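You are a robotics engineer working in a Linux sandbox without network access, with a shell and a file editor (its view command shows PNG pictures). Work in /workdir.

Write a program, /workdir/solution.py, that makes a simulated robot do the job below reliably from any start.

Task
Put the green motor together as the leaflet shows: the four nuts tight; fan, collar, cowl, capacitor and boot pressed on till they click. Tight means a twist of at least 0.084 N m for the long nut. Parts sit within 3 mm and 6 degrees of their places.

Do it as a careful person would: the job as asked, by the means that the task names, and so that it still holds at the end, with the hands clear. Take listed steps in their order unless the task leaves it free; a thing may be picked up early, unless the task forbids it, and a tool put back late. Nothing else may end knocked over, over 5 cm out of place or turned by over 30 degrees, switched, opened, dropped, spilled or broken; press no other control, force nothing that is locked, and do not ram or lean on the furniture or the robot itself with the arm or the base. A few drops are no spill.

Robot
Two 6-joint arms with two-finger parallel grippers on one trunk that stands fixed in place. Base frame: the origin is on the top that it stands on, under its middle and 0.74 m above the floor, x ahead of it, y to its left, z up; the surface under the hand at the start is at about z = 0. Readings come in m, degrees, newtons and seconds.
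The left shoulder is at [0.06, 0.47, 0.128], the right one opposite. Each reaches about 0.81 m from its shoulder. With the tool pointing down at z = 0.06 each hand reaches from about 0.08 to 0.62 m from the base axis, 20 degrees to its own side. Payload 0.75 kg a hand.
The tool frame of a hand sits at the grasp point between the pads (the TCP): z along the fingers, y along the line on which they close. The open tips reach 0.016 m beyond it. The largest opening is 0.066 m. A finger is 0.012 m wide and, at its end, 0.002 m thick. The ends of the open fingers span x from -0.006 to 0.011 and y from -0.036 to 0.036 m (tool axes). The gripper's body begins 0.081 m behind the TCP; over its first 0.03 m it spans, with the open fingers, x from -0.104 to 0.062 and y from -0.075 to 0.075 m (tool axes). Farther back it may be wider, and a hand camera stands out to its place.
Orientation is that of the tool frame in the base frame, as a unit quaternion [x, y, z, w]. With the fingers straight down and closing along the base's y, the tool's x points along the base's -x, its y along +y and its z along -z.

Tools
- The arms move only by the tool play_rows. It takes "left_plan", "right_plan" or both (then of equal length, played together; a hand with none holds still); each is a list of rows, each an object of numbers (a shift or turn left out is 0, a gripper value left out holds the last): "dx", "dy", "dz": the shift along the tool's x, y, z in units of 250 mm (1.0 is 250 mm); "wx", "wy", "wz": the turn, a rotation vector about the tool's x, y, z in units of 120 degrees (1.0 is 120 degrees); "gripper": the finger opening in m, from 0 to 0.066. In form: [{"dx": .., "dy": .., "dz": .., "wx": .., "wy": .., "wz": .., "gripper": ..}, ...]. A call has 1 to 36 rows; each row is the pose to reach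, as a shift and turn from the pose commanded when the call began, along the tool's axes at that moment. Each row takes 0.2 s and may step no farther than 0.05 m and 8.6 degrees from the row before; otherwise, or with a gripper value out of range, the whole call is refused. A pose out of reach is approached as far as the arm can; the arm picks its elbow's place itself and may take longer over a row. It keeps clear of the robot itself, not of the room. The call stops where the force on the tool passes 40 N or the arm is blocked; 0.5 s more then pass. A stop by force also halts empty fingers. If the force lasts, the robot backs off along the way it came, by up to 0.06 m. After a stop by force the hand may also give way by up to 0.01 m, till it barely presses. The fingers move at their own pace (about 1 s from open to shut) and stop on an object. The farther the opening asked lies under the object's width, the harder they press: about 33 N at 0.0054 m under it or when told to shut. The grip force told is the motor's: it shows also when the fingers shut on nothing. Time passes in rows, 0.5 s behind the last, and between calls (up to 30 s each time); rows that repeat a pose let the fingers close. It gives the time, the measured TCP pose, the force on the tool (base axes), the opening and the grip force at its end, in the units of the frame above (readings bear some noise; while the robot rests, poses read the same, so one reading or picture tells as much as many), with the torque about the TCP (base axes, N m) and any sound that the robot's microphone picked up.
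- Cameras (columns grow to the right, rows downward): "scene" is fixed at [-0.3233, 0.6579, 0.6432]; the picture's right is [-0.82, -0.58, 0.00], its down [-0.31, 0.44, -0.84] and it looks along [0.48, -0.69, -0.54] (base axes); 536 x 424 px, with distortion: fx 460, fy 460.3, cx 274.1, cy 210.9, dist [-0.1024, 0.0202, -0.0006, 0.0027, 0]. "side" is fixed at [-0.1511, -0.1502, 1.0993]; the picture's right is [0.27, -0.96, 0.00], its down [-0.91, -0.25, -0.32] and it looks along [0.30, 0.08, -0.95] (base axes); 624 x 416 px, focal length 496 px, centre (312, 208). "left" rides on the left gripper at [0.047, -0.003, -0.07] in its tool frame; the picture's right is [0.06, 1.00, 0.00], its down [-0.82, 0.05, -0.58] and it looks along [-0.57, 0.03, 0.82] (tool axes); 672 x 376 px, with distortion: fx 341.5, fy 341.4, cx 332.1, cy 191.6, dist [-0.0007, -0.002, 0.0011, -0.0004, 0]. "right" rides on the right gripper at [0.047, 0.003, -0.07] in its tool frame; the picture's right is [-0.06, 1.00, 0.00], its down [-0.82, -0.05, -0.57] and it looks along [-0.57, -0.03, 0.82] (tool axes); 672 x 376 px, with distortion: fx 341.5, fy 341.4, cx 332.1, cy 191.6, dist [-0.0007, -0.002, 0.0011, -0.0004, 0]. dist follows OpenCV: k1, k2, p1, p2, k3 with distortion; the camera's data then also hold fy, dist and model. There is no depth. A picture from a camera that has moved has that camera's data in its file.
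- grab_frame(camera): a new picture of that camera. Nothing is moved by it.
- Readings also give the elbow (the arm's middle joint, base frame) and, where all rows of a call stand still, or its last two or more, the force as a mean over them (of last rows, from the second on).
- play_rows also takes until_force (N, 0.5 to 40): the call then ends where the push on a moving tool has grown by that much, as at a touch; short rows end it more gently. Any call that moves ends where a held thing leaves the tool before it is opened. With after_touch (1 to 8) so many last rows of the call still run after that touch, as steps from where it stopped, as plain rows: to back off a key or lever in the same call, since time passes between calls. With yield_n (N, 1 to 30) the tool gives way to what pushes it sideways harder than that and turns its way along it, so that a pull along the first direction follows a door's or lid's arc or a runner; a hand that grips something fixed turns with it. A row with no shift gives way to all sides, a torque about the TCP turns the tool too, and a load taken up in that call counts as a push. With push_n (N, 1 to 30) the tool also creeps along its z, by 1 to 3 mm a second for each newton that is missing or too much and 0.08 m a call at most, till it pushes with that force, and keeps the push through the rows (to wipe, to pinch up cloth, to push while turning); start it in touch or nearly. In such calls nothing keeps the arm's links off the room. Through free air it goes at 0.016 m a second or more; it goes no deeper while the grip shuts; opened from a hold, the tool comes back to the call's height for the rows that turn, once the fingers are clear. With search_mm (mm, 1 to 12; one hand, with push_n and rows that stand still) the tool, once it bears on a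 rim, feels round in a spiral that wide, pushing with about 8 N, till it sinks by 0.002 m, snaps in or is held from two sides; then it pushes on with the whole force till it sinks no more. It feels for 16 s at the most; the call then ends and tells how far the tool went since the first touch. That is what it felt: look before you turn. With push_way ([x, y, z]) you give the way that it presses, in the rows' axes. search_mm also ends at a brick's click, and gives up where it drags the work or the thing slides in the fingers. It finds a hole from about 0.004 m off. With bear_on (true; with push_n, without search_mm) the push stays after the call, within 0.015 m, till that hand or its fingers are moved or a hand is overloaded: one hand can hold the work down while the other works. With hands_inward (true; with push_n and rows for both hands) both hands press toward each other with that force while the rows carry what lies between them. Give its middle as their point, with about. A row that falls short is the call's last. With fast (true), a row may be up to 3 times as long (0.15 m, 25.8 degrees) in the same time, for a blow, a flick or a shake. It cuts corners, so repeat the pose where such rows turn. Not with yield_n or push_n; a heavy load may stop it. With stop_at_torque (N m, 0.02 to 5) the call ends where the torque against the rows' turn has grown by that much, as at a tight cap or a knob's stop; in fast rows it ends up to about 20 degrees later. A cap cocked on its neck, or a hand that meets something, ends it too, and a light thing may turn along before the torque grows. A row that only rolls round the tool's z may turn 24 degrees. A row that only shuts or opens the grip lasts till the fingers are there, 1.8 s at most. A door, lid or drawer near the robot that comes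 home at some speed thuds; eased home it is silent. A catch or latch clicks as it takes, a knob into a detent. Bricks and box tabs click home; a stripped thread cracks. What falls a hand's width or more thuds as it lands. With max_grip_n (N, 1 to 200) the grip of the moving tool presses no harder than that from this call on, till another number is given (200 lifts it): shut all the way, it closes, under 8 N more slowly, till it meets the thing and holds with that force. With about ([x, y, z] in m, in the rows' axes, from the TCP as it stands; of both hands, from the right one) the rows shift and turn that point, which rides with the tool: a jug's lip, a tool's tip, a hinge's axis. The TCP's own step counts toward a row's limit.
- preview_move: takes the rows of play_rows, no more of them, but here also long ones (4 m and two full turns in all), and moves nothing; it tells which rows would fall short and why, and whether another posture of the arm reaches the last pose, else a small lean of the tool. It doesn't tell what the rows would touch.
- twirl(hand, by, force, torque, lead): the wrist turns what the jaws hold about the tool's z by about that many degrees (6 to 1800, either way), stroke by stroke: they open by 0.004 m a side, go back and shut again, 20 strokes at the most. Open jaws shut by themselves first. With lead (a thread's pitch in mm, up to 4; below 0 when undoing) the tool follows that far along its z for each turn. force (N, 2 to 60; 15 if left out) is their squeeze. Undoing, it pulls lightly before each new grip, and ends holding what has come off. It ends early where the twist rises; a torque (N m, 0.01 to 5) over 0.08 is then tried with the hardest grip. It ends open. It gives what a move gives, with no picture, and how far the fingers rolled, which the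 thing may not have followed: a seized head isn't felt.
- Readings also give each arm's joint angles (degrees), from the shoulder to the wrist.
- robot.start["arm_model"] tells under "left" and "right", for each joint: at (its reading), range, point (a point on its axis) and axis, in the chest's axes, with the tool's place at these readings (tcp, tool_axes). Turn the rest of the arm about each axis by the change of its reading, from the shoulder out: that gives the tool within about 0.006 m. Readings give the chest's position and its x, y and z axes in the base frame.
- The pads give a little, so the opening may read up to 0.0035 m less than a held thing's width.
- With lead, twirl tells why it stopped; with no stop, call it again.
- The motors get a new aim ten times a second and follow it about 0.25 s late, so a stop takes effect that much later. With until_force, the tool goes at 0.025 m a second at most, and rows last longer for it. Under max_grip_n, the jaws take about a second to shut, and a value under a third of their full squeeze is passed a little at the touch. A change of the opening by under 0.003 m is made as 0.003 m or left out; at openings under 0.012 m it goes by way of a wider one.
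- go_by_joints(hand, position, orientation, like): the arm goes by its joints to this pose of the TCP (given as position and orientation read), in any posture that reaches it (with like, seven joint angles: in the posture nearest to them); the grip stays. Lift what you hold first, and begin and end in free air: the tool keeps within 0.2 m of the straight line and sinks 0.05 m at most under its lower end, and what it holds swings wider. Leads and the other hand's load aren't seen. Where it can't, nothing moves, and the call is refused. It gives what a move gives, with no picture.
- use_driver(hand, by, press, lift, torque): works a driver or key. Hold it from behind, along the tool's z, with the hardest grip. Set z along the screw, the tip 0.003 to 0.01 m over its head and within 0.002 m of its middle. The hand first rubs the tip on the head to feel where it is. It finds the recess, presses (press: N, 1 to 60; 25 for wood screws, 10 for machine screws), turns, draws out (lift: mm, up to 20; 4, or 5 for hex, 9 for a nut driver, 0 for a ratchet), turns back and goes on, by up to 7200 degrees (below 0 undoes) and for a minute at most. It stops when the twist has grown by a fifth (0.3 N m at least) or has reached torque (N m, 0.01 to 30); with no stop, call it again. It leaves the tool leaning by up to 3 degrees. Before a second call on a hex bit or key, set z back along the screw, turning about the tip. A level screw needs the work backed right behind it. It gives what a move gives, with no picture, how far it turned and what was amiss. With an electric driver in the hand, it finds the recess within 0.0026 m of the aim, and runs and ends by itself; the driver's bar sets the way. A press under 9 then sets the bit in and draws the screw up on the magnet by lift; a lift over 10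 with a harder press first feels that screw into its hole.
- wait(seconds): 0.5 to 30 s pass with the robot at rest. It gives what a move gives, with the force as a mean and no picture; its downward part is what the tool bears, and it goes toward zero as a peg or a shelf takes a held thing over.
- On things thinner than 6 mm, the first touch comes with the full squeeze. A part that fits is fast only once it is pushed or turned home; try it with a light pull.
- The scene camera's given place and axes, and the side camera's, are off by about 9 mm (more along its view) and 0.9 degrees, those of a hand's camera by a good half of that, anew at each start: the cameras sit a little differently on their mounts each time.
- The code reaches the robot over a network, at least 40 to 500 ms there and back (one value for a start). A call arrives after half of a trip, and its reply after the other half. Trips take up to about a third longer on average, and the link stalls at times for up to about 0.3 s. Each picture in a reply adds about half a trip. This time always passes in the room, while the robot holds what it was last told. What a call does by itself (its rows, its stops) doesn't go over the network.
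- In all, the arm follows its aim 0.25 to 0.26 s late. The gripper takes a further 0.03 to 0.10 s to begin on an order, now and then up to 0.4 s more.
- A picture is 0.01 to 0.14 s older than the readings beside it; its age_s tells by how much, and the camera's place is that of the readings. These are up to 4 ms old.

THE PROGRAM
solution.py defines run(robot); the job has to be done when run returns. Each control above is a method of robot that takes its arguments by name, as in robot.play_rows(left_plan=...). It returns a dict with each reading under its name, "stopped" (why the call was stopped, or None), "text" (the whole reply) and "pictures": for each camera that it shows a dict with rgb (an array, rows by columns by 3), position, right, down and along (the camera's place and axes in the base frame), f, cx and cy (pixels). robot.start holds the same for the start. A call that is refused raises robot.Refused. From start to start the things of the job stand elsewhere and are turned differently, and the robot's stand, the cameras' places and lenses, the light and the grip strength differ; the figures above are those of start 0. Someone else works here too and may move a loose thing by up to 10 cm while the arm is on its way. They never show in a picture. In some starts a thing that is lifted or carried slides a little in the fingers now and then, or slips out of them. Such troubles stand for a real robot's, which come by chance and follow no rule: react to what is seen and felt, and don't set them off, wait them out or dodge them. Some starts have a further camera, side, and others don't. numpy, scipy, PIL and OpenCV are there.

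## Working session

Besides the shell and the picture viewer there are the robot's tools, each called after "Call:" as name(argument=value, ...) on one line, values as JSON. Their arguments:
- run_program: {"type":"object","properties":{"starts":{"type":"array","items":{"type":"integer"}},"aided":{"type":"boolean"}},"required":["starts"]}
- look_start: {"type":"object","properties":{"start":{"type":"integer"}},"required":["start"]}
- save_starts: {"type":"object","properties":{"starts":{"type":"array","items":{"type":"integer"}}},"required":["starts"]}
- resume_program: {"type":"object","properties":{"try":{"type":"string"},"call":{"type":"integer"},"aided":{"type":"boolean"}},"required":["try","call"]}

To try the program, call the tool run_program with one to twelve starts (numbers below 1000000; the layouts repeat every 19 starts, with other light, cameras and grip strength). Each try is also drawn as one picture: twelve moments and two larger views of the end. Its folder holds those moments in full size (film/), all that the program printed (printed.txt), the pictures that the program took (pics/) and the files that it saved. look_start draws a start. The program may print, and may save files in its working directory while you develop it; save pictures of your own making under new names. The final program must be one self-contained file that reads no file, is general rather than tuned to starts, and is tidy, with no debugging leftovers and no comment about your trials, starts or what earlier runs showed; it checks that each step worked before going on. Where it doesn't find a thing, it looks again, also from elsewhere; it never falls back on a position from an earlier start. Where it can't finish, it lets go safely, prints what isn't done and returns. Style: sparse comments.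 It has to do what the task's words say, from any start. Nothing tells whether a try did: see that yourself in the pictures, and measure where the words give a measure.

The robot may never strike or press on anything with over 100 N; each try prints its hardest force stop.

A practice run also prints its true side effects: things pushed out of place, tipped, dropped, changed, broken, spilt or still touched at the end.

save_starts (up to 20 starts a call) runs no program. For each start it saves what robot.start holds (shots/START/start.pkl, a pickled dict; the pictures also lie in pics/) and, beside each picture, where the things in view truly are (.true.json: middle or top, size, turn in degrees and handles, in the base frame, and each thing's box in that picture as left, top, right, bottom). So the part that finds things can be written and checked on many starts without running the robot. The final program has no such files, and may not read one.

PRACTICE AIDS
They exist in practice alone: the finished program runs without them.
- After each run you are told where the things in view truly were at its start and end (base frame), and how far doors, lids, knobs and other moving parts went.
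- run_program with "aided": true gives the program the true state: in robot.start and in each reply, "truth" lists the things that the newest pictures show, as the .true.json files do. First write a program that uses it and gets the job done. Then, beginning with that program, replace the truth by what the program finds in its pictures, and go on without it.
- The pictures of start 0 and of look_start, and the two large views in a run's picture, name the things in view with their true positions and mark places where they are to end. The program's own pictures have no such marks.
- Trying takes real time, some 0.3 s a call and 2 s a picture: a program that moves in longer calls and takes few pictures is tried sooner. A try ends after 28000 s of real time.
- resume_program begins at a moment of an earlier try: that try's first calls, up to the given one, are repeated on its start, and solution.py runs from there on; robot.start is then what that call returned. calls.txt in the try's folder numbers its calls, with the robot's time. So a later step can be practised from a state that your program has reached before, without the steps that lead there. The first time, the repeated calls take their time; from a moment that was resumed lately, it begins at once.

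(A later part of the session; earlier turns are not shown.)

```bash
cd /workdir; cat src/d_view.py src/e_world.py
```

```text
# ---------------------------------------------------------------- pictures

BENCH_TINT = np.array([0.95, 1.0, 1.05])
# hue, its tolerance, and the ramps of saturation and brightness
COLOURS = {"copper": (20, 8, (0.3, 0.5), (0.3, 0.5)), "green": (147, 22, (0.14, 0.24), (0.2, 0.4)),
           "wood": (30, 7, (0.2, 0.3), (0.5, 0.7)), "yellow": (50, 9, (0.2, 0.38), (0.9, 1.2)),
           "brass": (45, 12, (0.06, 0.2), (0.4, 0.6)), "red": (2, 10, (0.25, 0.4), (0.7, 1.0)),
           "pink": (2, 16, (0.08, 0.2), (0.6, 0.9)), "blue": (220, 12, (0.28, 0.42), (0.7, 1.0)),
           "white": (0, 180, (0.3, 0.2), (1.15, 1.35)), "black": (0, 180, (0.5, 0.35), (0.92, 0.72)),
           "steel": (0, 180, (0.3, 0.18), (0.95, 1.25)), "grey": (0, 180, (0.35, 0.25), (0.5, 0.7))}


def on_bench(points):
    return (np.abs(points[..., 0] - 170) < 310) & (np.abs(points[..., 1]) < 480)


class View:
    """One picture with its lens. Points are given in the camera's own frame."""

    def __init__(self, picture):
        self.rgb = np.asarray(picture["rgb"])
        self.size = np.array(self.rgb.shape[1::-1])
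        self.focal = np.array([picture["f"], picture.get("fy", picture["f"])], float)
        self.centre = np.array([picture["cx"], picture["cy"]], float)
        self.lens = np.array(picture.get("dist", [0] * 5), float)
        axes = np.array([picture["right"], picture["down"], picture["along"]], float).T
        self.told = pose(1000 * np.asarray(picture["position"]), Rotation.from_matrix(axes).as_matrix())
        self.camera = self.told
        self.screens, self.clutter, self.fits, self.doubts = [], [], {}, {}

    def bend(self, flat):
        x, y = flat[..., 0], flat[..., 1]
        k1, k2, p1, p2, k3 = self.lens
        r = np.minimum(x * x + y * y, 2.0)
        gain = 1 + r * (k1 + r * (k2 + r * k3))
        return np.stack([x * gain + 2 * p1 * x * y + p2 * (r + 2 * x * x),
                         y * gain + p1 * (r + 2 * y * y) + 2 * p2 * x * y], -1)

    def project(self, points):
        return self.bend(points[..., :2] / np.maximum(points[..., 2:], 1e-3)) * self.focal + self.centre

    def pixels(self, points):
        """Where points of the base frame show."""
        return self.project(carry(inverse(self.camera), points))

    def rays(self, pixels):
        bent = (np.asarray(pixels, float) - self.centre) / self.focal
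        flat = bent
        for _ in range(6):
            flat = flat + bent - self.bend(flat)
        return unit(np.concatenate([flat, np.ones_like(flat[..., :1])], -1)) @ self.camera[:3, :3].T

    def on_level(self, pixels, z):
        rays, eye = self.rays(pixels), self.camera[:3, 3]
        return eye + rays * (z - eye[2]) / np.minimum(rays[..., 2:], -1e-3)

    def inside(self, pixels, margin=3):
        return ((pixels > margin) & (pixels < self.size - 1 - margin)).all(-1)

    @property
    @lru_cache(1)
    def image(self):
        return cv2.GaussianBlur(self.rgb.astype(np.float32), (0, 0), 0.7)

    def sample(self, pixels):
        grid = np.asarray(pixels, np.float32)
        grid = grid[None] if grid.ndim == 2 else grid
        values = cv2.remap(self.image, grid[..., 0], grid[..., 1], cv2.INTER_LINEAR, borderMode=cv2.BORDER_REPLICATE)
        return values.reshape(np.shape(pixels)[:-1] + (3,))

    @property
    @lru_cache(1)
    def gaps(self):
        """For twelve directions, each pixel's distance from the nearest edge that runs that way."""
        grey = self.image.mean(-1, keepdims=True)
        layers = np.dstack([grey, 1.4 * (self.image - grey)])
        dx, dy = cv2.Sobel(layers, -1, 1, 0), cv2.Sobel(layers, -1, 0, 1)
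        best = (dx ** 2 + dy ** 2).argmax(-1)[..., None]
        slope = np.concatenate([np.take_along_axis(d, best, -1) for d in (dx, dy)], -1)
        lines = cv2.Canny(slope[..., 0].astype(np.int16), slope[..., 1].astype(np.int16), 20, 36, L2gradient=True) > 0
        bins = [direction_bins(slope, shift) for shift in (-1, 0, 1)]
        return np.array([cv2.distanceTransform(np.uint8(~(lines & np.any([b == k for b in bins], 0))), cv2.DIST_L2, 3)
                         for k in range(12)])

    def cover(self, shapes, margin=0):
        """The pixels that these shapes, placed in the camera's frame, may cover."""
        mask = np.zeros(self.rgb.shape[:2], np.uint8)
        for solids, place in shapes:
            for solid in solids:
                points = carry(place, solid.hull)
                points = points[points[:, 2] > 0.25 * norm(points, axis=1)]
                if len(points) > 2:
                    cv2.fillConvexPoly(mask, cv2.convexHull(np.rint(self.project(points)).astype(np.int32)), 1)
        return cv2.dilate(mask, np.ones((2 * margin + 1,) * 2)) > 0

    @property
    @lru_cache(1)
    def tones(self):
        """Hue, saturation and brightness, taken against the bench top."""
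        rows, columns = np.mgrid[:self.size[1], :self.size[0]].astype(np.float32)
        grid = np.dstack([columns, rows])[4::8, 4::8]
        floor = self.on_level(grid, 0)
        bare = ~self.cover(self.screens, 4)[4::8, 4::8] & on_bench(floor)
        values = self.image[4::8, 4::8] + 1
        bare &= np.ptp(values, axis=-1) < 0.3 * values.max(-1)
        bare &= ~self.cover(self.clutter)[4::8, 4::8]
        if bare.sum() < 40:
            bare[:] = True
        values = np.log(values[bare])
        x, y = columns / len(rows[0]) - 0.5, rows / len(rows[0]) - 0.3
        terms = np.dstack([1 + 0 * x, x, y, x * x, x * y, y * y])
        known, level = terms[4::8, 4::8][bare], values.mean(1)
        base, surface = np.median(level), np.zeros(6)
        for _ in range(5):
            weight = 1 / (1 + ((level - base - known @ surface) / 0.07) ** 2) ** 2
            surface = np.linalg.solve(known.T @ (weight[:, None] * known) + 0.1 * np.eye(6),
                                      known.T @ (weight * (level - base)))
        cast = np.average(values - level[:, None], 0, weight) - np.log(BENCH_TINT)
        light = np.exp(np.float32(base) + (terms @ np.float32(surface)).clip(-0.3, 0.3))
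        return cv2.split(cv2.cvtColor(self.image / light[..., None] / np.float32(np.exp(cast)), cv2.COLOR_RGB2HSV))

    @lru_cache(12)
    def colour(self, name):
        """How well each pixel suits a colour, from 0 to 1."""
        hue, saturation, brightness = self.tones
        middle, width, (s0, s1), (b0, b1) = COLOURS[name]
        return ramp(np.abs(wrap(hue - middle)), width + 6, width) * ramp(saturation, s0, s1) * ramp(brightness, b0, b1)

    def edges(self, pixels, normals, reach, pitch=0.5):
        """Offsets along the normals at which the colour changes across them, and how strongly."""
        half = int(np.ceil(reach / pitch)) + 2
        steps = pitch * np.arange(-half, half + 1)
        line = pixels[:, None] + steps[None, :, None] * normals[:, None]
        beside = (normals[:, ::-1] * [1, -1])[:, None]
        one, middle, other = (self.sample(line + k * beside) for k in (-1, 0, 1))
        profile = (one + middle + other) / 3
        across = contrast((profile[:, 2:] - profile[:, :-2]) / (2 * pitch))
        strength = np.sqrt(np.maximum(across - 2 * contrast((one - other)[:, 1:-1] / 2), 0))
        low, mid, high = across[:, :-2] ** 0.5, across[:, 1:-1] ** 0.5, across[:, 2:] ** 0.5
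        peak = (mid > low) & (mid >= high) & (strength[:, 1:-1] > 1.5)
        offsets = steps[2:-2] + 0.5 * pitch * (low - high) / np.minimum(low - 2 * mid + high, -1e-6)
        return np.where(peak, offsets, 0), np.where(peak, strength[:, 1:-1], 0)

    def trace(self, solids, place, others=(), spacing=3.5):
        """The visible lines of a shape: its own points, their pixels and the outward normals there."""
        eye = inverse(place)[:3, 3]
        points, tangents, outward = outline(solids, eye, spacing * norm(eye) / self.focal[0])
        seen = carry(place, points)
        pixels = self.project(seen)
        along = unit(self.project(carry(place, points + 0.1 * tangents)) - pixels)
        normals = along[:, ::-1] * [1, -1]
        side = ((self.project(carry(place, points + 0.1 * outward)) - pixels) * normals).sum(1)
        normals *= np.where(side < 0, -1, 1)[:, None]
        keep = self.inside(pixels) & (seen[:, 2] > 10)
        keep[keep] = ~screened(others, carry(place, points + 0.15 * outward)[keep])
        return points[keep], pixels[keep], normals[keep], keep.mean()


def direction_bins(normals, shift=0.0):
    return np.rint(np.arctan2(normals[..., 1], normals[..., 0]) * 12 / np.pi + shift).astype(int) % 12


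def ramp(value, low, high):
    return np.clip((value - low) / (high - low), 0, 1)


def contrast(change):
    grey = change.mean(-1)
    return grey ** 2 + 2 * ((change - grey[..., None]) ** 2).sum(-1)


def screened(others, points):
    """Which points of the camera's frame lie behind these shapes."""
    out = np.zeros(len(points), bool)
    for solids, place in others:
        back = inverse(place)
        out |= hidden(solids, carry(back, points), back[:3, 3])
    return out


class Fit:
    """A shape fitted to the edges of a picture.

    place is its pose in the camera's frame; spread is the covariance of a step in its own axes.
    """

    def __init__(self, view, solids, place, spread, reach=4.0, others=(), start=None):
        self.view, self.solids, self.others = view, solids, others
        self.guess, self.place = place, place if start is None else start
        self.score, self.count, self.share, self.swell = 0.0, 0, 0.0, 0.0
        prior = np.zeros((7, 7))
        prior[:6, :6] = np.linalg.inv(spread + 1e-6 * np.eye(6))
        prior[6, 6] = 0.25 ** -2
        while self.settle(prior, reach) and reach > 1.6:
            reach = max(1.6, 0.6 * reach)

    def settle(self, prior, reach):
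        points, pixels, normals, self.share = self.view.trace(self.solids, self.place, self.others)
        self.points, self.count = points, len(points)
        if self.count < 10:
            self.score = 0.0
            return False
        offsets, strength = self.view.edges(pixels, normals, reach + 1)
        merit = strength / (strength + 8)
        slopes = np.array([((self.view.project(carry(nudged(self.place, n), points)) - pixels) * normals).sum(1)
                           for n in np.eye(6) * 0.05]).T / 0.05
        slopes = np.c_[slopes, np.ones(self.count)]
        start = np.r_[step_between(self.guess, self.place), 0]
        step = np.r_[np.zeros(6), self.swell]
        worth = min(1.0, 40 / self.count) / 0.5 ** 2
        for width in reach * np.array([0.7, 0.6, 0.5, 0.45, 0.45]):
            miss = offsets - (slopes @ step)[:, None]
            likely = merit * np.exp(-0.5 * (miss / width) ** 2)
            best = np.arange(self.count), likely.argmax(1)
            weight = worth * likely[best] / (likely[best] + 0.15)
            normal = slopes.T @ (weight[:, None] * slopes)
            pull = slopes.T @ (weight * offsets[best])
            step = np.linalg.solve(normal + prior, pull - prior @ start)
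        self.hits = (np.abs(offsets[best] - slopes @ step) < 0.9) & (strength[best] > 2)
        self.score = float(np.mean(np.where(self.hits, strength[best] / (strength[best] + 1), 0)))
        self.place, self.swell = nudged(self.place, step[:6]), step[6]
        pull = pull - normal[:, :6] @ step[:6]
        gain = normal[:6, 6] / (normal[6, 6] + prior[6, 6])
        self.information = normal[:6, :6] - np.outer(gain, normal[6, :6])
        self.pull = pull[:6] - gain * pull[6]
        return True


def search(view, solids, place, spread, others=(), paint=None, count=500):
    """Samples poses round a doubtful one; gives the merit and the pose that suits edges and colours best."""
    points, pixels, normals, _ = view.trace(solids, place, others, spacing=4.0)
    if len(points) < 8:
        return 0.0, place
    random = np.random.default_rng(0)
    chosen = random.permutation(len(points))[:160]
    points, pixels, bins = points[chosen], pixels[chosen], direction_bins(normals[chosen])

    def shown(steps, points):
        moved = points + steps[:, None, :3] + np.cross(np.radians(steps[:, None, 3:]), points)
        where = np.rint(view.project(carry(place, moved))).astype(int).clip(0, view.size - 1)
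        return where[..., 1], where[..., 0]

    def rate(steps, width):
        merit = np.exp(-0.5 * (view.gaps[(bins, *shown(steps, points))] / width) ** 2).sum(1) / (len(points) + 4)
        for colour, spots in paint or ():
            merit += 0.6 * view.colour(colour)[shown(steps, spots)].mean(1) / len(paint)
        return merit - 0.004 * ((steps @ prior) * steps).sum(1)

    slopes = np.array([(view.project(carry(nudged(place, n), points)) - pixels).ravel() for n in 0.05 * np.eye(6)])
    stiffness = slopes @ slopes.T / 0.05 ** 2 / len(points)
    prior = np.linalg.inv(spread + 1e-6 * np.eye(6))
    doubt = np.sqrt(np.trace(stiffness @ spread))
    steps = random.normal(size=(4 * count, 6)) @ np.linalg.cholesky(spread + 1e-6 * np.eye(6)).T
    for width in np.geomspace(np.clip(doubt / 4, 1.5, 6), 1.0, 3 + int(min(doubt / 4, 5))):
        merit = np.concatenate([rate(batch, width) for batch in np.array_split(steps, len(steps) // 300 + 1)])
        best = steps[np.argsort(-merit)[:count // 20]]
        scatter = np.linalg.cholesky(np.linalg.inv(4 * prior + stiffness / (0.7 * width) ** 2))
        steps = np.vstack([best, np.repeat(best, 20, 0) + random.normal(size=(20 * len(best), 6)) @ scatter.T])
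    return merit.max(), nudged(place, best[0])


# ---------------------------------------------------------------- what is where

def variances(*deviations):
    return np.diag(np.square(np.hstack(deviations).astype(float)))


class Filter:
    """A Kalman filter over the errors of both arms and of the things' poses."""

    def __init__(self):
        self.spread = np.zeros((0, 0))
        self.members = []

    def enter(self, member, spread):
        size = len(self.spread)
        member.span = slice(size, size + len(spread))
        self.spread = np.pad(self.spread, (0, len(spread)))
        self.members.append(member)
        self.reset(member, spread)

    def reset(self, member, spread, parent=None):
        """Starts a member anew, by itself or as riding on a parent."""
        self.spread[member.span] = self.spread[:, member.span] = 0
        if parent:
            link = transfer(inverse(member.pose) @ parent.pose)
            self.spread[member.span] = link @ self.spread[parent.span]
            self.spread[:, member.span] = self.spread[:, parent.span] @ link.T
        self.spread[member.span, member.span] += spread

    def fade(self, span, keep, deviations):
        self.spread[span] *= keep
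        self.spread[:, span] *= keep
        self.spread[span, span] += (1 - keep ** 2) * variances(deviations)

    def rows(self, *blocks):
        out = np.zeros((6, len(self.spread)))
        for member, block in blocks:
            out[:, member.span] = block
        return out

    def weigh(self, rows, expected, fit, blur):
        """The correction that a fit asks for, the doubt that it removes, and how surprising it is."""
        offset = step_between(expected, fit.place)
        soften = np.linalg.inv(np.eye(6) + fit.information @ blur)
        information = soften @ fit.information
        vector = soften @ (fit.information @ offset + fit.pull)
        across = self.spread @ rows.T
        inner = np.linalg.inv(np.eye(6) + information @ rows @ across)
        weights = inner @ vector
        return across @ weights, across @ inner @ information @ across.T, weights @ rows @ across @ weights

    def correct(self, correction, certainty):
        self.spread -= (certainty + certainty.T) / 2
        for member in self.members:
            member.correct(correction[member.span])


class Thing:
    def __init__(self, kind, place, state="loose"):
        self.kind, self.pose, self.state = kind, place, state
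        self.missed = state == "lost"

    def correct(self, step):
        self.pose = nudged(self.pose, step)

    @property
    def middle(self):
        return carry(self.pose, self.kind.middle)


class Linkage:
    """An arm as it truly stands: its joints are offset, bend under weight and wander a little."""
    WANDER = (0.06, 0.08, 0.08, 0.1, 0.1, 0.1)

    def __init__(self, side, start, estimate):
        self.side, self.filter = side, estimate
        way = 1 if side == "left" else -1
        self.chain = Chain(1000 * np.array(start["chest position"]) + (60, 470 * way, 0), side == "left")
        self.load = 0.0
        self.errors = np.zeros(18)
        self.q = None
        self.read(start)
        self.mount = pose()
        estimate.enter(self, variances((1.5, 1.5, 1.5, 3, 3, 2), (0.01, 0.06, 0.06, 0.3, 0.3, 0.1), self.WANDER,
                                       (5, 5, 5, 0.4, 0.4, 0.4)))

    def read(self, reply):
        side = self.side
        q = np.delete(np.array(reply[side + "_joint angles"], float), 2)
        place = 1000 * np.array(reply[side + "_position"])
        slopes = self.chain.jacobian(q)[:3]
        q += slopes.T @ np.linalg.solve(slopes @ slopes.T + 4 * np.eye(3), place - self.chain.tool(q)[:3, 3])
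        self.stand(q)
        self.width = 1000 * reply[side + "_grip_width"]
        self.force = np.array(reply[side + "_contact_force"], float)

    def stand(self, q):
        if self.q is not None:
            keep = np.exp(-norm(q - self.q) / 40)
            self.errors[12:] *= keep
            self.filter.fade(slice(self.span.start + 12, self.span.start + 18), keep, self.WANDER)
        self.q = q

    def correct(self, step):
        self.errors += step[:18]
        self.mount = nudged(self.mount, step[18:])

    def deviation(self, q):
        return self.errors[:6] + self.errors[6:12] * self.chain.moments(q, self.load) + self.errors[12:]

    @property
    def joints(self):
        return self.q + self.deviation(self.q)

    @property
    def tool(self):
        return self.chain.tool(self.joints)

    @property
    def camera(self):
        return self.tool @ self.mount

    def slopes(self):
        """How the camera's pose, in its own axes, depends on the errors."""
        own = np.kron(np.eye(2), self.tool[:3, :3].T) @ self.chain.jacobian(self.joints)
        joints = transfer(inverse(self.mount)) @ own
        return np.hstack([joints, joints * self.chain.moments(self.q, self.load), joints, np.eye(6)])


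STANDING = variances(8, 8, 0.1, 0.1, 0.1, 15)


class World:
    """The things on the bench, kept up to date from pictures."""

    def __init__(self):
        self.filter = Filter()
        self.things = []

    def add(self, kind, place, state="loose", spread=STANDING):
        thing = Thing(kind, place, state)
        self.filter.enter(thing, spread)
        self.things.append(thing)
        return thing

    def put(self, thing, kind, place, spread=STANDING):
        thing.kind, thing.pose, thing.state, thing.missed = kind, place, "loose", False
        self.filter.reset(thing, spread)

    def of(self, kind, *states):
        return [t for t in self.things if t.kind.base is kind.base and (t.state in states or not states)]

    def present(self):
        return [t for t in self.things if t.state in ("loose", "placed", "fixed")]

    def certain(self, view):
        return [t for t in self.present() if not t.missed and t not in view.doubts]

    def ground(self, points):
        """The height at which a small thing rests there: on the bench or on the housing's plate."""
        on_plate = [(np.abs(carry(inverse(t.pose), points)[..., :2]) < PLATE).all(-1) for t in self.of(HOUSING)]
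        return PLATE_TOP * sum(on_plate)

    def shapes(self, view, things):
        back = inverse(view.camera)
        return [(t.kind.solids, back @ t.pose) for t in things] + [(MAST, back)]

    def in_front(self, view, kind, place, thing=None):
        """The shapes that may hide a part of a thing at this place in the camera's frame."""
        middle, near = carry(place, kind.middle), []
        for other in self.present() if thing in self.things else self.certain(view):
            there = carry(inverse(view.camera), other.middle)
            cone = np.arcsin(min(1, other.kind.size / norm(there))) + np.arcsin(min(1, kind.size / norm(middle)))
            if other is not thing and np.arccos(min(1, unit(there) @ unit(middle))) < cone:
                near.append(other)
        return view.screens + self.shapes(view, near)

    def expect(self, view, thing):
        place = inverse(view.camera) @ thing.pose
        rows = self.filter.rows((view.arm, -transfer(inverse(place)) @ view.arm.slopes()))
        if thing in self.things:
            rows[:, thing.span] = np.eye(6)
        return place, rows, rows @ self.filter.spread @ rows.T

    def accept(self, view, thing, fit, limit=30.0):
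        place, rows, _ = self.expect(view, thing)
        sight = np.r_[inverse(place)[:3, 3] - thing.kind.middle, 0, 0, 0]
        blur = variances([0.12] * 3, [0.15] * 3) + np.outer(sight, sight) * (0.12 / thing.kind.radius + 0.002) ** 2
        correction, certainty, fit.surprise = self.filter.weigh(rows, place, fit, blur)
        if fit.surprise > limit:
            return False
        self.filter.correct(correction, certainty)
        view.camera = view.arm.camera
        return True

    def match(self, view, thing, extra=0.0):
        """Fits a thing near where it is expected."""
        place, _, spread = self.expect(view, thing)
        spread = 2 * spread + variances([0.3] * 3, [0.3] * 3) + extra
        return locate(view, thing.kind, place, spread, self.in_front(view, thing.kind, place, thing))

    def calibrate_mount(self, view):
        """Finds the camera's place on the hand from the outlines of the empty fingers."""
        arm = view.arm
        solids, expected = finger_edges(arm.width), inverse(arm.mount)
        rows = self.filter.rows((arm, np.hstack([np.zeros((6, 18)), -transfer(arm.mount)])))
        spread = 2 * rows @ self.filter.spread @ rows.T + variances([0.3] * 3, [0.1] * 3)
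        fit = Fit(view, solids, expected, spread, start=search(view, solids, expected, spread, count=1500)[1])
        if fit.score < 0.75:
            return False
        self.filter.correct(*self.filter.weigh(rows, expected, fit, variances([0.4] * 3, [0.2] * 3))[:2])
        return True

    def candidates(self, view, kind):
        """Places where the picture has this kind's colour and nothing known stands."""
        colour, inner, outer, level = kind.paint[0]
        pitch = float(np.clip(outer / 8, 1.0, 4.0))
        xs, ys = np.arange(-140, 480, pitch), np.arange(-480, 480, pitch)
        pixels = np.empty((len(ys), len(xs), 2), np.float32)
        for rows in np.array_split(np.arange(len(ys)), 16):
            points = np.stack(np.meshgrid(xs, ys[rows], level), -1)[:, :, 0]
            points[..., 2] += self.ground(points) * (kind.size < 35)
            seen = carry(inverse(view.camera), points)
            pixels[rows] = np.where(seen[..., 2:] > 20, view.project(seen), -9)
        taken = self.shapes(view, [t for t in self.certain(view) if t.kind.height > 20 or t.kind.radius > kind.radius - 3])
        raised = [([solid for solid in solids if solid.hull[:, 2].max() > 7], place) for solids, place in taken]
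        free = ~view.cover(view.screens + raised, 1)
        suits, shown = (cv2.remap(np.float32(layer), pixels, None, cv2.INTER_LINEAR)
                        for layer in (view.colour(colour) * free, free))
        reach = kind.radius + 7
        radii = norm(np.dstack(np.mgrid[-reach:reach + pitch:pitch, -reach:reach + pitch:pitch]), axis=-1)
        band, beyond = (radii > inner - 0.5) & (radii < outer + 0.5), (radii > reach - 4) & (radii < reach)
        rest = (radii < inner - 2) | beyond if 2 < inner < 9 else beyond
        mean = lambda layer, kernel: cv2.filter2D(layer, -1, np.float32(kernel / kernel.sum()))
        response = (mean(suits, band) - mean(suits, rest)) / np.maximum(mean(shown, band), 0.6)
        peaks = (response > 0.3) & (response == cv2.dilate(response, np.ones((int(kind.radius / pitch) * 2 + 1,) * 2)))
        spots = [np.array([xs[j], ys[i], 0]) for i, j in np.argwhere(peaks)[np.argsort(-response[peaks])[:6]]]
        return [spot + self.ground(spot) * (kind.size < 35) * UP for spot in spots]

    def examine(self, view, kind, spot):
        """The best fit of a thing of this kind that rests on the bench near a spot."""
        extra = variances([2 + min(kind.radius, 80) / 10] * 2, 0.1, 0.1, 0.1, 6)
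        yaws = np.arange(0, kind.period or 1, 15)
        fits = [self.match(view, Thing(kind, pose(spot, rz(yaw))), extra) for yaw in yaws]
        return max(fits, key=lambda fit: fit.score)

    def discover(self, view, kind):
        """Fits of things of this kind that are not known to stand there."""
        found = []
        for spot in self.candidates(view, kind):
            fit = self.examine(view, kind, spot)
            if fit.score > 0.6 and fit.paint > 0.5 and fit.share > 0.55:
                found.append(fit)
        return found


def locate(view, kind, place, spread, others):
    """Fits a kind of thing near a pose in the camera's frame, searching first if that is doubtful."""
    middle = carry(place, kind.middle)
    across = np.eye(3) - np.outer(unit(middle), unit(middle))
    motion = across @ place[:3, :3] @ transfer(pose(-kind.middle))[:3]
    doubt = np.sqrt(np.trace(motion @ spread @ motion.T)) * view.focal[0] / norm(middle)

    def paint(place):
        bands = [(colour, spots[~screened(others + [(kind.solids, place)], carry(place, spots + 0.5 * UP))
                                & view.inside(view.project(carry(place, spots)))]) for colour, spots in kind.spots]
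        return [band for band in bands if len(band[1]) > 3]

    start = search(view, kind.solids, place, spread, others, paint(place))[1] if doubt > 2 else place
    fit = Fit(view, kind.solids, place, spread, 3.0, others, start)
    fit.paint = min((view.colour(colour)[tuple(np.rint(view.project(carry(fit.place, spots))).astype(int).T[::-1])].mean()
                     for colour, spots in paint(fit.place)), default=0.0)
    fit.merit = fit.score + fit.paint / 4
    return fit
```

```bash
cd /workdir; cat src/f_arm.py
```

```text
# ---------------------------------------------------------------- moving

PLAY = np.array([0.29, 0.18, 0.5, 0.2, 0.22, 0.27])
PLAY_UNDER_LOAD = np.array([0, 0.06, 0, 0, 0, 0])
SAG = np.array([0, 0.12, 0.12, 0.4, 0.4, 0])
GIVE = np.array([0.2, 0.2, 0.2, 0.4, 0.4, 0])
SCATTER = 0.1
OPEN = 66.0
LEAST_ELBOW = 27.0


class Arm(Linkage):
    """Drives an arm to true poses, allowing for the sag and the friction of its joints."""

    def __init__(self, robot, side, estimate):
        super().__init__(side, robot.start, estimate)
        self.robot = robot
        self.command = None
        self.way = np.ones(6)
        self.bias = {-1: np.zeros(6), 1: np.zeros(6)}
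        self.held = self.seen = None
        self.reply, self.clicks, self.slipped, self.failures = robot.start, 0, False, []

    @property
    def grip(self):
        """The pose of the held part in the tool's frame."""
        return self.mount @ self.seen

    @property
    def burden(self):
        return self.held and (self.held.kind, self.grip)

    def take(self, reply):
        self.reply = self.listen(reply)
        self.read(reply)
        return reply

    def listen(self, reply):
        sounds = str(reply.get("heard"))
        self.clicks += sounds.count("snap") + sounds.count("click") - sounds.count("pop")
        return reply

    def lag(self, q, way):
        moments = self.chain.moments(q, self.load)
        return (SAG * moments - way * (PLAY + PLAY_UNDER_LOAD * np.abs(moments))
                + (1 + way) / 2 * self.bias[1] + (1 - way) / 2 * self.bias[-1])

    def reach(self, tool):
        """The joints for a pose, or None if they would be out of range."""
        q = self.chain.joints(tool)
        return q if (np.abs(q - LIMITS.mean(1)) < np.ptp(LIMITS, axis=1) / 2 - 6).all() and q[2] > LEAST_ELBOW else None

    def sync(self):
        """Gives the arm a known command near where it stands."""
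        q = self.q - self.lag(self.q, np.zeros(6))
        q[2] = max(q[2], 16)
        tool = self.chain.tool(q)
        try:
            self.take(self.robot.go_by_joints(hand=self.side, position=(tool[:3, 3] / 1000).tolist(),
                                              orientation=Rotation.from_matrix(tool[:3, :3]).as_quat().tolist()))
            self.command = q
        except self.robot.Refused:
            self.command = self.q - self.lag(self.q, np.zeros(6))

    def rows(self, commands, grip=None):
        start, rows = self.chain.tool(self.command), []
        for q, width in zip(commands, np.broadcast_to(np.array(grip, object), len(commands))):
            step = step_between(start, self.chain.tool(q)) / np.repeat([250, 120], 3)
            rows.append(dict(zip(("dx", "dy", "dz", "wx", "wy", "wz"), map(float, step))))
            if width is not None:
                rows[-1]["gripper"] = float(np.clip(width, 0, OPEN)) / 1000
        return rows

    def send(self, commands, grip=None, **options):
        """Plays joint commands; tells whether the arm went through all of them."""
        for first in range(0, len(commands), 36):
            batch = commands[first:first + 36]
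            reply = self.take(self.robot.play_rows(**{self.side + "_plan": self.rows(batch, grip)}, **options))
            self.command = batch[-1].copy()
            stopped = reply["stopped"] or any("out of reach" in key for key in reply)
            if stopped:
                note("stopped", self.side, reply["stopped"], [reply[k] for k in reply if "out of reach" in k])  # dev
                self.command = self.q.copy()
            if self.held and (self.width < self.held.kind.width - 5 or self.held.kind.base is SEAL and "left the tool" in str(stopped)):
                self.slipped = True
                raise Trouble("the %s has slipped out of the fingers" % self.held.kind.name)
            if stopped:
                return False
        return True

    def follow(self, path, grip=None, free=True, relax=False):
        """Goes through true joint angles. In free air it relaxes idle joints and learns how far the others trail."""
        here, commands, moved = self.q.copy(), [], np.zeros(6, bool)
        command = here - self.lag(here, np.zeros(6)) if free or relax else self.command
        for joints in path:
            goal = joints - self.deviation(joints - self.errors[:6])
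            going = np.abs(goal - here) > 0.04
            self.way = np.where(going, np.sign(goal - here), self.way)
            command = np.where(going, goal - self.lag(goal, self.way), command)
            command[2] = max(command[2], 14)
            here, moved = np.where(going, goal, here), moved | going
            commands.append(command)
        if not self.send(commands, grip):
            self.sync()
            raise Trouble("the %s hand was stopped on its way" % self.side)
        if free:
            error = np.clip(self.q - here, -0.6, 0.6) * moved
            for way in (-1, 1):
                self.bias[way] += error * np.where(self.way == way, 0.35, 0.1)

    def line(self, goal, step=8.0, start=None):
        """Joints along a straight line to a pose."""
        start = self.tool if start is None else start
        move = step_between(start, goal)
        count = int(max(norm(move[:3]) / step, norm(move[3:]) / 5)) + 1
        return [self.chain.joints(nudged(start, move * k / count)) for k in range(1, count + 1)]

    def glide(self, goal, step=8.0, start=None, free=True):
        self.follow(self.line(goal, step, start), free=free)

    def point_slopes(self, point):
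        """Shift of a point that rides with the tool, and the tool's turn, for one degree of each joint."""
        slopes = self.chain.jacobian(self.joints)
        slopes[:3] += np.radians(np.cross(slopes[3:].T, self.tool[:3, :3] @ point)).T
        return slopes

    def settle(self, goal, point, within, gap=0.0, tries=8):
        """Corrects till a point that rides with the tool lies at its goal, or where a plunge of gap leads there.

        Each joint that moves stops a little at random, so as few are used as will do.
        within holds the tolerances across, upward, in lean and in turn.
        """
        for attempt in range(tries + 1):
            slopes, tool = self.point_slopes(point), self.tool
            miss = np.r_[carry(goal, point) - carry(tool, point), turn_of(goal[:3, :3] @ tool[:3, :3].T)]
            weigh = np.eye(6)
            if gap:
                weigh[[0, 1, 3, 4], 2] = -slopes[[0, 1, 3, 4], 1] / slopes[2, 1]
                miss += gap * slopes[:, 1] / slopes[2, 1]
            note("settle", attempt, weigh @ miss)  # dev
            weigh /= np.repeat(within, (2, 1, 2, 1))[:, None]
            slopes, miss = weigh @ slopes, weigh @ miss
            if attempt == tries or max(norm(miss[:2]), abs(miss[2]), norm(miss[3:5]), abs(miss[5])) < 1:
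                return
            options = []
            for use in map(np.array, list(itertools.product((0, 1), repeat=6))[1:]):
                change = np.linalg.solve((slopes * use).T @ (slopes * use) + 0.05 * np.eye(6), use * (slopes.T @ miss))
                options.append((((SCATTER * slopes * use) ** 2).sum() + ((slopes @ change - miss) ** 2).sum(), tuple(change)))
            self.follow([self.joints + min(options)[1]])

    def plunge(self, point, depth):
        """Lowers a point by the shoulder alone, which keeps its aim."""
        change = np.eye(6)[1] * depth / -self.point_slopes(point)[2, 1]
        shares = np.linspace(0, 1, int(abs(depth) / 2) + 2)
        self.follow([self.joints + change * share for share in shares], free=False, relax=True)

    def wiggle(self, radius):
        """Circles the hand by its wrist while the rest of the arm keeps pressing."""
        middle = self.command.copy()
        swing = [np.r_[0, 0, 0, around(radius, angle)[:2], 0] for angle in range(0, 420, 30)]
        self.send([middle + step for step in swing] + [middle])

    def push(self, point, force):
        """Presses straight down at a point, each joint wound up by its share of the force."""
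        twists = -force * np.degrees(self.point_slopes(point)[2]) / 1000
        command = self.q - self.lag(self.q, np.clip(twists, -1, 1)) + GIVE * twists
        return self.send(list(np.linspace(self.command, command, 5)[1:]) + [command] * 2)

    def rolls(self, angle, pace=23.9):
        """Commands that turn the hand clockwise by that angle."""
        goal = self.command + np.eye(6)[5] * self.chain.sign * angle
        return list(np.linspace(self.command, goal, int(abs(angle) / pace) + 2)[1:])

    def clears_body(self, tool):
        """Asks the robot whether a low pose near the arm's own base or the mast is allowed."""
        place, shoulder = tool[:3, 3] * [1, 1, 0], self.chain.shoulder * [1, 1, 0]
        by_mast = norm(place) < 170 or place[0] < 40 and place[1] * shoulder[1] < 0
        if tool[2, 3] > 120 or not by_mast and norm(place - shoulder) > 280:
            return True
        inward = unit(-place if by_mast else shoulder - place)
        path = [self.chain.joints(shifted(tool, by)) for by in (170 * UP, 7 * (inward - UP))]
        rows = self.rows([q - self.deviation(q) for q in path])
        return "fall short" not in self.robot.preview_move(**{self.side + "_plan": rows})["text"]

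    def open_to(self, width, squeeze=200):
        self.send([self.command], grip=width, max_grip_n=squeeze)

    def pinch(self, width):
        """Closes on a soft thing just so far that it is this wide."""
        aim = width - 0.4
        for _ in range(6):
            self.open_to(aim)
            note("pinch", aim, self.width, self.reply[self.side + "_finger_force"])  # dev
            if abs(self.width - width) < 0.25:
                break
            aim += 0.7 * (width - self.width)
            self.open_to(width + 5)

    def picture(self):
        view = View(self.listen(self.robot.grab_frame(camera=self.side))["pictures"][self.side])
        view.arm, view.q = self, self.q
        self.aim(view)
        return view

    def aim(self, view):
        view.camera = self.camera
        view.screens = [(fingers(round(self.width)), inverse(self.mount))]
        if self.held:
            view.screens.append((self.held.kind.solids, self.seen))

    def paced(self, path, speed=28.0):
        """Picks rows along a fine path so that the arm starts and stops gently."""
        tools = [self.chain.tool(q) for q in path]
        steps = [step_between(a, b) for a, b in zip(tools, tools[1:])]
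        gone = np.r_[0, np.cumsum([max(norm(s[:3]) / speed, norm(s[3:]) / 6.5, 1e-6) for s in steps])]
        count = int(gone[-1]) + 3
        rate = np.minimum(np.minimum(np.arange(1, count + 1), np.arange(count, 0, -1)) / 3, 1)
        marks = np.cumsum(rate) / rate.sum() * gone[-1]
        return list(np.array([np.interp(marks, gone, column) for column in np.array(path).T]).T)


class Room:
    """What the hands must keep clear of, as points with a margin each."""
    FIXED = np.vstack([cloud(MAST, 10)] + [cloud(PEDESTAL, 14) + (60, y, 0) for y in (-470, 470)])

    def __init__(self, world, skip=()):
        things = [t for t in world.present() if t not in skip]
        groups = [(self.FIXED, 4.0)] + [(carry(t.pose, t.kind.cloud), 15.0 if t.kind is LEAFLET else 0.0) for t in things]
        self.points = np.vstack([points for points, _ in groups]).astype(np.float32)
        self.margins = np.concatenate([np.full(len(points), margin) for points, margin in groups])

    def clearance(self, tool, width, load=None, most=30.0):
        """The least gap round the hand; load is the kind and the in-hand pose of what it carries."""
        local = (self.points - np.float32(tool[:3, 3])) @ np.float32(tool[:3, :3])
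        x, y, z = local.T
        near = (np.abs(x + 20) < 135) & (np.abs(y) < 125) & (np.abs(z + 50) < 220)
        local, margins, gap = local[near], self.margins[near], most
        x, y, z = local.T
        for block in fingers(round(width)) + BODY:
            low, high = block.corners.min(0) - gap - 15, block.corners.max(0) + gap + 15
            close = (x > low[0]) & (x < high[0]) & (y > low[1]) & (y < high[1]) & (z > low[2]) & (z < high[2])
            if close.any():
                gap = min(gap, (block.distance(local[close]) - margins[close]).min())
        gap = min(gap, 3 * carry(tool, np.vstack([block.corners for block in BODY]))[:, 2].min())
        if load and len(local):
            kind, grip = load
            own = carry(inverse(grip), local)
            outside = np.maximum(norm(own[:, :2], axis=1) - kind.radius, np.abs(own[:, 2] - kind.height / 2) - kind.height / 2)
            gap = min(gap, (outside - margins).min())
        return gap

    def route(self, arm, goal, width):
        """Stretches of joint angles that lead to a pose without touching anything, or None."""
        load, ends = arm.burden, [arm.tool, goal]
        slack = [self.clearance(tool, width, load) for tool in ends]

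        def bottom(tool):
            return carry(tool, carry(arm.grip, arm.held.kind.cloud) if load else [(0, 0, TIP)])[:, 2].min()

        floor = min(20.0, *(bottom(end) - 4 for end in ends))

        def safe(path, margin):
            for i in np.argsort(np.arange(len(path)) * 0.618 % 1):
                tool = arm.chain.tool(path[i])
                need = min(margin, *(gap - 1.5 + margin / 120 * norm((tool - end)[:3, 3]) for gap, end in zip(slack, ends)))
                if path[i][2] < 13 or path[i][4] > LIMITS[4, 1] - 4:
                    return False
                if bottom(tool) < floor or self.clearance(tool, width, load, margin + 1) < need:
                    return False
            return True

        @lru_cache(None)
        def leg(end, level, inward, margin):
            """The way between an end and a raised pose nearer to the shoulder, if it is free."""
            way = unit((arm.chain.shoulder - ends[end][:3, 3]) * [1, 1, 0])
            if norm((arm.chain.shoulder - ends[end][:3, 3])[:2]) - inward < 120 * bool(inward):
                return None
            top = shifted(ends[end], max(level - ends[end][2, 3], 0) * UP + inward * way)
            while arm.chain.joints(top)[2] < LEAST_ELBOW - 2:
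                top = shifted(top, 5 * way)
            path = [arm.chain.joints(ends[end])] + arm.line(top, 10, ends[end])
            return path if safe(path, margin) else None

        levels = min(end[2, 3] for end in ends) + np.array([0, 30, 60, 90, 120, 150, 190, 230, 270])
        options = itertools.product(levels[levels < 380], *[(0, 70, 140, 210)] * 2, (18, 10, 5))
        for level, a, b, margin in sorted(options, key=lambda o: o[0] + 0.6 * (o[1] + o[2]) - 40 * o[3]):
            out, back = leg(0, level, a, margin), leg(1, level, b, margin)
            if out and back:
                across = list(np.linspace(out[-1], back[-1], int(np.abs(back[-1] - out[-1]).max() / 1.5) + 2))
                if safe(across, margin):
                    note("route", level, a, b, margin, slack)  # dev
                    return [path for path in (out, across, back[::-1]) if np.abs(path[-1] - path[0]).max() > 0.3]
        return None
```

```bash
cd /workdir; cat src/g_scene.py
```

```text
# ---------------------------------------------------------------- looking about

LOOSE = (BLOCK, ROTOR, SHIELD, COWL, FAN, BOOT, CAPACITOR, BEARING, SLINGER, SEAL, COLLAR, SPACER, NUT)


def pointing(yaw, tilt):
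    """Tool axes with the camera's view along yaw and the fingers tilted that way."""
    return rz(yaw) @ ry(-tilt) @ DOWN


class Bench:
    """Both arms and what they know of the bench."""

    def __init__(self, robot):
        self.robot = robot
        self.world = World()
        self.arms = [Arm(robot, side, self.world.filter) for side in SIDES]
        self.left, self.right = self.arms
        self.housing = self.cup = None
        self.lens = {}
        for kind in LOOSE + (NUT,) * 3:
            self.world.add(kind, pose(), "lost")

    def outward(self, arm, point):
        return heading(point[:2] - arm.chain.shoulder[:2])

    def station(self, arm, bearing, radius, level, tilt=0.0, roll=0.0):
        """A pose by its bearing from the shoulder, counted from straight ahead toward the other arm."""
        yaw = bearing * arm.chain.sign
        return pose(arm.chain.shoulder * [1, 1, 0] + around(radius, yaw, level), pointing(yaw + roll, tilt))

    def park(self, arm):
        home = self.station(arm, 35, 230, 280)
        if norm((arm.tool - home)[:3, 3]) > 30:
            self.travel(arm, home)

    def travel(self, arm, goal, grip=None, skip=()):
        """Takes a hand to a pose round whatever is in the way."""
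        other = self.arms[arm is self.left]
        if norm((other.tool - goal)[:3, 3]) < 380 and not other.held:
            self.park(other)
        stretches = Room(self.world, skip).route(arm, goal, max(arm.width, grip or 0))
        if stretches is None:
            raise Trouble("no free way for the %s hand" % arm.side)
        rows = [row for stretch in stretches for row in arm.paced(stretch, 20 if arm.load > 0.3 else 28)]
        arm.follow(rows or [arm.chain.joints(goal)], grip)

    def look(self, arm, discover=True):
        view = arm.picture()
        view.gripped = arm.held and self.feel(view)
        self.study(view, discover)
        return view

    def feel(self, view):
        """Fits the held part in a picture, also where it has slid or swung; tells whether it was found."""
        arm, best = view.arm, None
        kind, view.screens = arm.held.kind, view.screens[:1]
        others = self.world.in_front(view, kind, arm.seen)
        pivot = inverse(arm.grip) @ pose((kind.pad, 0, TIP - 4))

        def spread_of(slip, slide, swing):
            own = variances(slip, 0.4, slip, 0.5, swing, min(swing, 5))
            return transfer(pivot) @ own @ transfer(pivot).T + variances(0, 0, slide, 0, 0, 0)

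        for k, (slip, slide, swing) in enumerate(((0.5, 0.4, 1), (1.2, 3, 4), (3.5, 4, 14), (2, 3, 8), (1, 1.5, 3))):
            fit = locate(view, kind, best.place if k > 2 else arm.seen, spread_of(slip, slide, swing), others)
            note("feel", kind.name, slip, fit.score, fit.paint, step_between(arm.grip, arm.mount @ fit.place))  # dev
            if best is None or fit.score > best.score + (0.08 if k < 3 else 0.04):
                best = fit
            if best.score > 0.72:
                break
        for swing in (25, -25, 50, -50, 75, -75) * (best.score < 0.5 or kind is ROTOR.lying):
            fit = locate(view, kind, arm.seen @ pivot @ pose(axes=ry(swing)) @ inverse(pivot), spread_of(2, 3, 10), others)
            note("swing", swing, fit.score)  # dev
            if fit.score > max(best.score, 0.55):
                best = fit
        note_fit(view, arm.held, best)  # dev
        if best.score > 0.42:
            arm.seen = best.place
        arm.aim(view)
        return best.score > 0.42

    def study(self, view, discover=True):
        """Brings everything that a picture shows up to date."""
        world = self.world
        view.clutter = world.shapes(view, world.present())
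        distance = lambda thing: norm(thing.middle - view.camera[:3, 3])
        for thing in sorted(world.present(), key=lambda t: distance(t) / t.kind.size):
            kind, middle = thing.kind, carry(inverse(view.camera), thing.middle)
            size = kind.size * view.focal[0] / distance(thing)
            if kind is LEAFLET or thing in view.fits or middle[2] < 20 or size < 9 or not view.inside(view.project(middle), -size):
                continue
            fit = world.match(view, thing)
            loose, shown = thing.state == "loose", fit.count > 20 and (fit.share > 0.25 or fit.count > 50)
            good = shown and fit.score > 0.55 and fit.merit > loose * (0.9 if thing.missed else 0.72)
            if good and world.accept(view, thing, fit):
                view.fits[thing], thing.missed = fit, False
            elif loose and fit.share > 0.8 and size > 13:
                thing.missed = True
            if loose and shown and fit.merit < 0.95:
                view.doubts[thing] = fit.merit
            note_fit(view, thing, fit)  # dev
        if discover:
            self.find_more(view)
        note_view(self, view)  # dev

    @contextmanager
    def recall(self, view):
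        """Puts an earlier picture where the arm is now known to have stood."""
        arm, now = view.arm, view.arm.q
        arm.stand(view.q)
        arm.aim(view)
        yield view
        arm.stand(now)

    def find_more(self, view):
        world = self.world
        (block,), (rotor,) = world.of(BLOCK), world.of(ROTOR)
        for fit in world.discover(view, STAND)[:1] if rotor.missed else ():
            world.put(block, BLOCK, upright(view.camera @ fit.place))
            world.accept(view, block, fit)
            world.put(rotor, ROTOR, shifted(block.pose, ROTOR_IN_BLOCK * UP), variances(2, 2, 0.3, 1, 1, 0.1))
            note("found stand", block.pose[:2, 3], fit.score, fit.paint)  # dev
        for kind in filter(self.lacking, LOOSE):
            fallen = kind.lying and any(t.missed for t in world.of(kind, "loose"))
            stances = [kind] * (kind not in (BLOCK, ROTOR) or not rotor.missed) + [kind.lying] * bool(fallen)
            found = [(fit, stance) for stance in stances for fit in world.discover(view, stance)]
            for fit, stance in sorted(found, key=lambda pair: -pair[0].merit):
                self.enter(view, stance, fit)

    def enter(self, view, kind, fit):
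        """Books a fit as a part that is lacking, also in place of another that suits the picture less."""
        world, place = self.world, view.camera @ fit.place
        place = upright(place, world.ground(place[:3, 3]) * (kind.size < 35))
        gap = lambda thing: norm((thing.pose - place)[:2, 3])
        beaten = [t for t, merit in view.doubts.items() if gap(t) < 0.3 * (kind.width + t.kind.width) and merit < fit.merit - 0.12]
        taken = Room(world, beaten + [t for t in world.things if t.missed]).points - place[:3, 3]
        if abs(place[1, 3]) > 440 or norm(taken[np.abs(taken[:, 2] - 10) < 8, :2], axis=1).min() < 0.3 * kind.width + 2:
            return
        for thing in beaten:
            note("beaten", thing.kind.name, view.doubts[thing])  # dev
            thing.state, thing.missed = "lost", True
        for thing in sorted((t for t in world.of(kind) if t.missed), key=lambda t: 20 if t.state == "lost" else gap(t))[:1]:
            note("found", kind.name, "lying" * (kind is not kind.base), place[:3, 3], heading(place[:, 0]), fit.score, fit.paint)  # dev
            world.put(thing, kind, place)
            view.doubts.pop(thing, None)
            if fit.merit < 0.95:
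                view.doubts[thing] = fit.merit
            if world.accept(view, thing, fit):
                view.fits[thing] = fit

    def calibrate(self, arm):
        """Learns the errors of an arm from its fingers and from views of the housing."""
        world, views, mounted = self.world, [], 0
        for bearing, radius, level in ((77, 300, 270), (60, 300, 290), (92, 300, 290), (75, 220, 330), (75, 370, 290)):
            self.travel(arm, self.station(arm, bearing, radius, level, 5), OPEN)
            view = self.lens[arm.side] = arm.picture()
            if not mounted:
                arm.mount = inverse(arm.chain.tool(arm.q)) @ view.told
                mounted += world.calibrate_mount(view)
                arm.aim(view)
            fit = next((f for f in world.discover(view, HOUSING) if f.score > 0.66), None) if not self.housing else None
            if fit:
                self.housing = world.add(HOUSING, upright(view.camera @ fit.place), "fixed",
                                         variances(30, 30, 0.1, 0.05, 0.05, 10))
            elif self.housing:
                fit = max((world.match(view, self.housing, variances([spread] * 3, [spread / 10] * 3))
                           for spread in (0, 3, 8)), key=lambda f: f.score)
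            note("first look", arm.side, mounted, fit and fit.score)  # dev
            if mounted and fit and fit.score > 0.66 and world.accept(view, self.housing, fit):
                break
        else:
            raise Trouble("the housing was not found")
        centre = self.housing.pose[:3, 3]
        yaw = self.outward(arm, centre)
        for back, level, roll, tilt in ((75, 225, 0, 0), (45, 215, 45, 10), (45, 215, -45, 10), (125, 220, 0, 20)):
            self.travel(arm, pose(centre - around(back, yaw + roll) + level * UP, pointing(yaw + roll, tilt)))
            views.append(self.look(arm, discover=False))
        return views

    def find_cup(self, views):
        spots = [self.housing.pose @ pose(around(CUP_RADIUS, angle)) for angle in range(0, 360, 90)]
        merits = np.zeros(4)
        for view in views:
            for i, spot in enumerate(spots):
                place = inverse(view.camera) @ spot
                fit = locate(view, CUP, place, variances(0.7, 0.7, 0.7, 0.3, 0.3, 0.3), self.world.in_front(view, CUP, place))
                merits[i] += fit.count * (fit.score - 0.5)
        note("cup", merits)  # dev
        if merits.max() < 10:
            raise Trouble("the capacitor's cup was not found")
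        self.cup = self.world.add(CUP, spots[merits.argmax()], "fixed")
        self.world.filter.reset(self.cup, variances(0.4, 0.4, 0.3, 0.05, 0.05, 0.05), self.housing)

    def find_leaflet(self, views):
        """Places the leaflet where its border has paper inside and something darker outside."""
        share = np.linspace(-1, 1, 9)
        border = np.array([(210 * s, 0) for s in share[1:-1]] * 2 + [(210 * w, 130 + 110 * s) for w in (-1, 1) for s in share])
        inward = np.array([(0, 1)] * 14 + [(1, 0)] * 9 + [(-1, 0)] * 9)
        board = np.array([(0, 1, 0), unit((135, 0, 265))])

        def pixels(view, poses, own):
            flat = (own[:, 0] + 1j * own[:, 1]) * np.exp(1j * np.radians(poses[:, 2:])) + poses[:, :1] + 1j * poses[:, 1:2]
            seen = carry(inverse(view.camera), np.dstack([flat.real, flat.imag, own[:, 2] + 0 * flat.real]))
            return np.where(seen[..., 2:] > 30, view.project(seen), -9).astype(np.float32)

        def merit(poses, depth):
            total = np.zeros(len(poses))
            for view in views:
                light = ramp(view.tones[2] * (view.tones[1] < 0.3), 1.1, 1.3)
                layers = np.float32(np.dstack([light, ~view.cover(view.screens, 4)]))
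                for batch in np.array_split(np.arange(len(poses)), 12):
                    inner, outer = (cv2.remap(layers, pixels(view, poses[batch], (border + by * inward) @ board), None,
                                              cv2.INTER_NEAREST) for by in (depth, -depth))
                    total[batch] += ((inner - outer)[..., 0] * (inner * outer)[..., 1]).sum(1)
            return total

        poses = np.mgrid[220:520:10.0, -220:221:12.0, -24:25:4.0].reshape(3, -1).T
        best = poses[merit(poses, 11).argmax()]
        poses = best + np.mgrid[-16:17:2.0, -18:19:3.0, -5:5.1:1.0].reshape(3, -1).T
        merits = merit(poses, 4)
        x, y, yaw = poses[merits.argmax()]
        note("leaflet", x, y, yaw, merits.max())  # dev
        if merits.max() > 10:
            self.world.add(LEAFLET, pose((x, y, 0), rz(yaw)), "fixed")

    def survey(self):
        for arm in self.arms:
            arm.sync()
        for arm in self.arms:
            home = arm.chain.joints(self.station(arm, 35, 230, 280))
            arm.follow(arm.paced(np.linspace(arm.joints, home, 30)), OPEN)
        views = []
        for arm in (self.right, self.left):
            views += self.calibrate(arm)
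            self.park(arm)
        for view in views:
            view.camera = view.arm.chain.tool(view.q + view.arm.deviation(view.q)) @ view.arm.mount
        self.find_cup(views)
        self.find_leaflet(views)
        for view in views:
            with self.recall(view):
                self.study(view)
        self.seek(LOOSE, views)

    def watch(self, point, count=3):
        """Gives pictures of a point, each from another side."""
        used = []
        for _ in range(count):
            room, options = Room(self.world), []
            for arm, yaw, back in itertools.product(self.arms, range(0, 360, 20), (60, 110)):
                axes = pointing(yaw, 5)
                tool = pose(point - axes @ (-back / 1.6, 0, back), axes)
                if not arm.held and arm.reach(tool) is not None and room.clearance(tool, OPEN) > 12:
                    camera = tool @ arm.mount
                    hidden_share = screened([(t.kind.solids, inverse(camera) @ t.pose) for t in self.world.present()],
                                            carry(inverse(camera), point + around(14, range(0, 360, 45), 3))).mean()
                    novelty = min([abs(wrap(yaw - other)) for other in used] + [70])
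                    options.append((norm((tool - arm.tool)[:3, 3]) / 5 + back / 3 + 100 * hidden_share - 2 * novelty, yaw, arm, tool))
            if not options:
                return
            _, yaw, arm, tool = min(options, key=lambda option: option[0])
            used.append(yaw)
            self.travel(arm, tool, OPEN)
            yield self.look(arm)

    def lacking(self, kind):
        return any(thing.missed for thing in self.world.of(kind))

    def coverage(self, view, spots):
        """How well a picture would show a small thing at each of these spots."""
        seen = carry(inverse(view.camera), spots)
        pixels = view.project(seen)
        shown = view.inside(pixels, 20) & (seen[:, 2] > 50)
        mask = view.cover(view.screens + self.world.shapes(view, [t for t in self.world.present() if t.kind.height > 20]), 12)
        shown[shown] = ~mask[tuple(pixels[shown].astype(int).T[::-1])]
        return shown * ramp(norm(seen, axis=1), 460, 300) * ramp((view.camera[2, 3]) / norm(seen, axis=1), 0.55, 0.8)

    def seek(self, kinds, views=(), most=16):
        """Looks at what has been seen least of the bench till all things of these kinds are found."""
        spots = np.mgrid[-110:390:12.0, -420:421:12.0, 8:9].reshape(3, -1).T
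        unseen = np.where(cKDTree(Room.FIXED).query(spots)[0] > 15, 1.0, 0.0)
        for view in views:
            unseen *= 1 - 0.85 * self.coverage(view, spots)
        for _ in range(most):
            wanted = [kind for kind in kinds if self.lacking(kind)]
            if not wanted:
                return True
            likely = np.ones(len(spots))
            for thing in self.world.present():
                if thing.kind.base in wanted and thing.missed:
                    likely += 20 * np.exp(-(norm(spots - thing.pose[:3, 3], axis=1) / 110) ** 4)
            options, room = [], Room(self.world)
            for arm in [arm for arm in self.arms if not arm.held]:
                view = copy.copy(self.lens[arm.side])
                view.screens = [(fingers(OPEN), inverse(arm.mount))]
                for bearing, radius, roll in itertools.product(range(25, 120, 15), range(140, 540, 65), (-60, 0, 60)):
                    tool = self.station(arm, bearing, radius, 215, -10, roll)
                    if arm.reach(tool) is not None and norm(tool - arm.tool) > 15 and room.clearance(tool, OPEN) > 22:
                        view.camera = tool @ arm.mount
                        gain = (likely * unseen * self.coverage(view, spots)).sum()
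                        options.append((gain / (1 + norm((tool - arm.tool)[:3, 3]) / 900), arm, tool))
            _, arm, tool = max(options, key=lambda option: option[0])
            note("seek", [k.name for k in wanted], arm.side, tool[:3, 3], _)  # dev
            self.travel(arm, tool, OPEN)
            unseen *= 1 - 0.85 * self.coverage(self.look(arm), spots)
        return False


def upright(place, level=0.0):
    return pose((*place[:2, 3], level), rz(heading(place[:, 0])))
```

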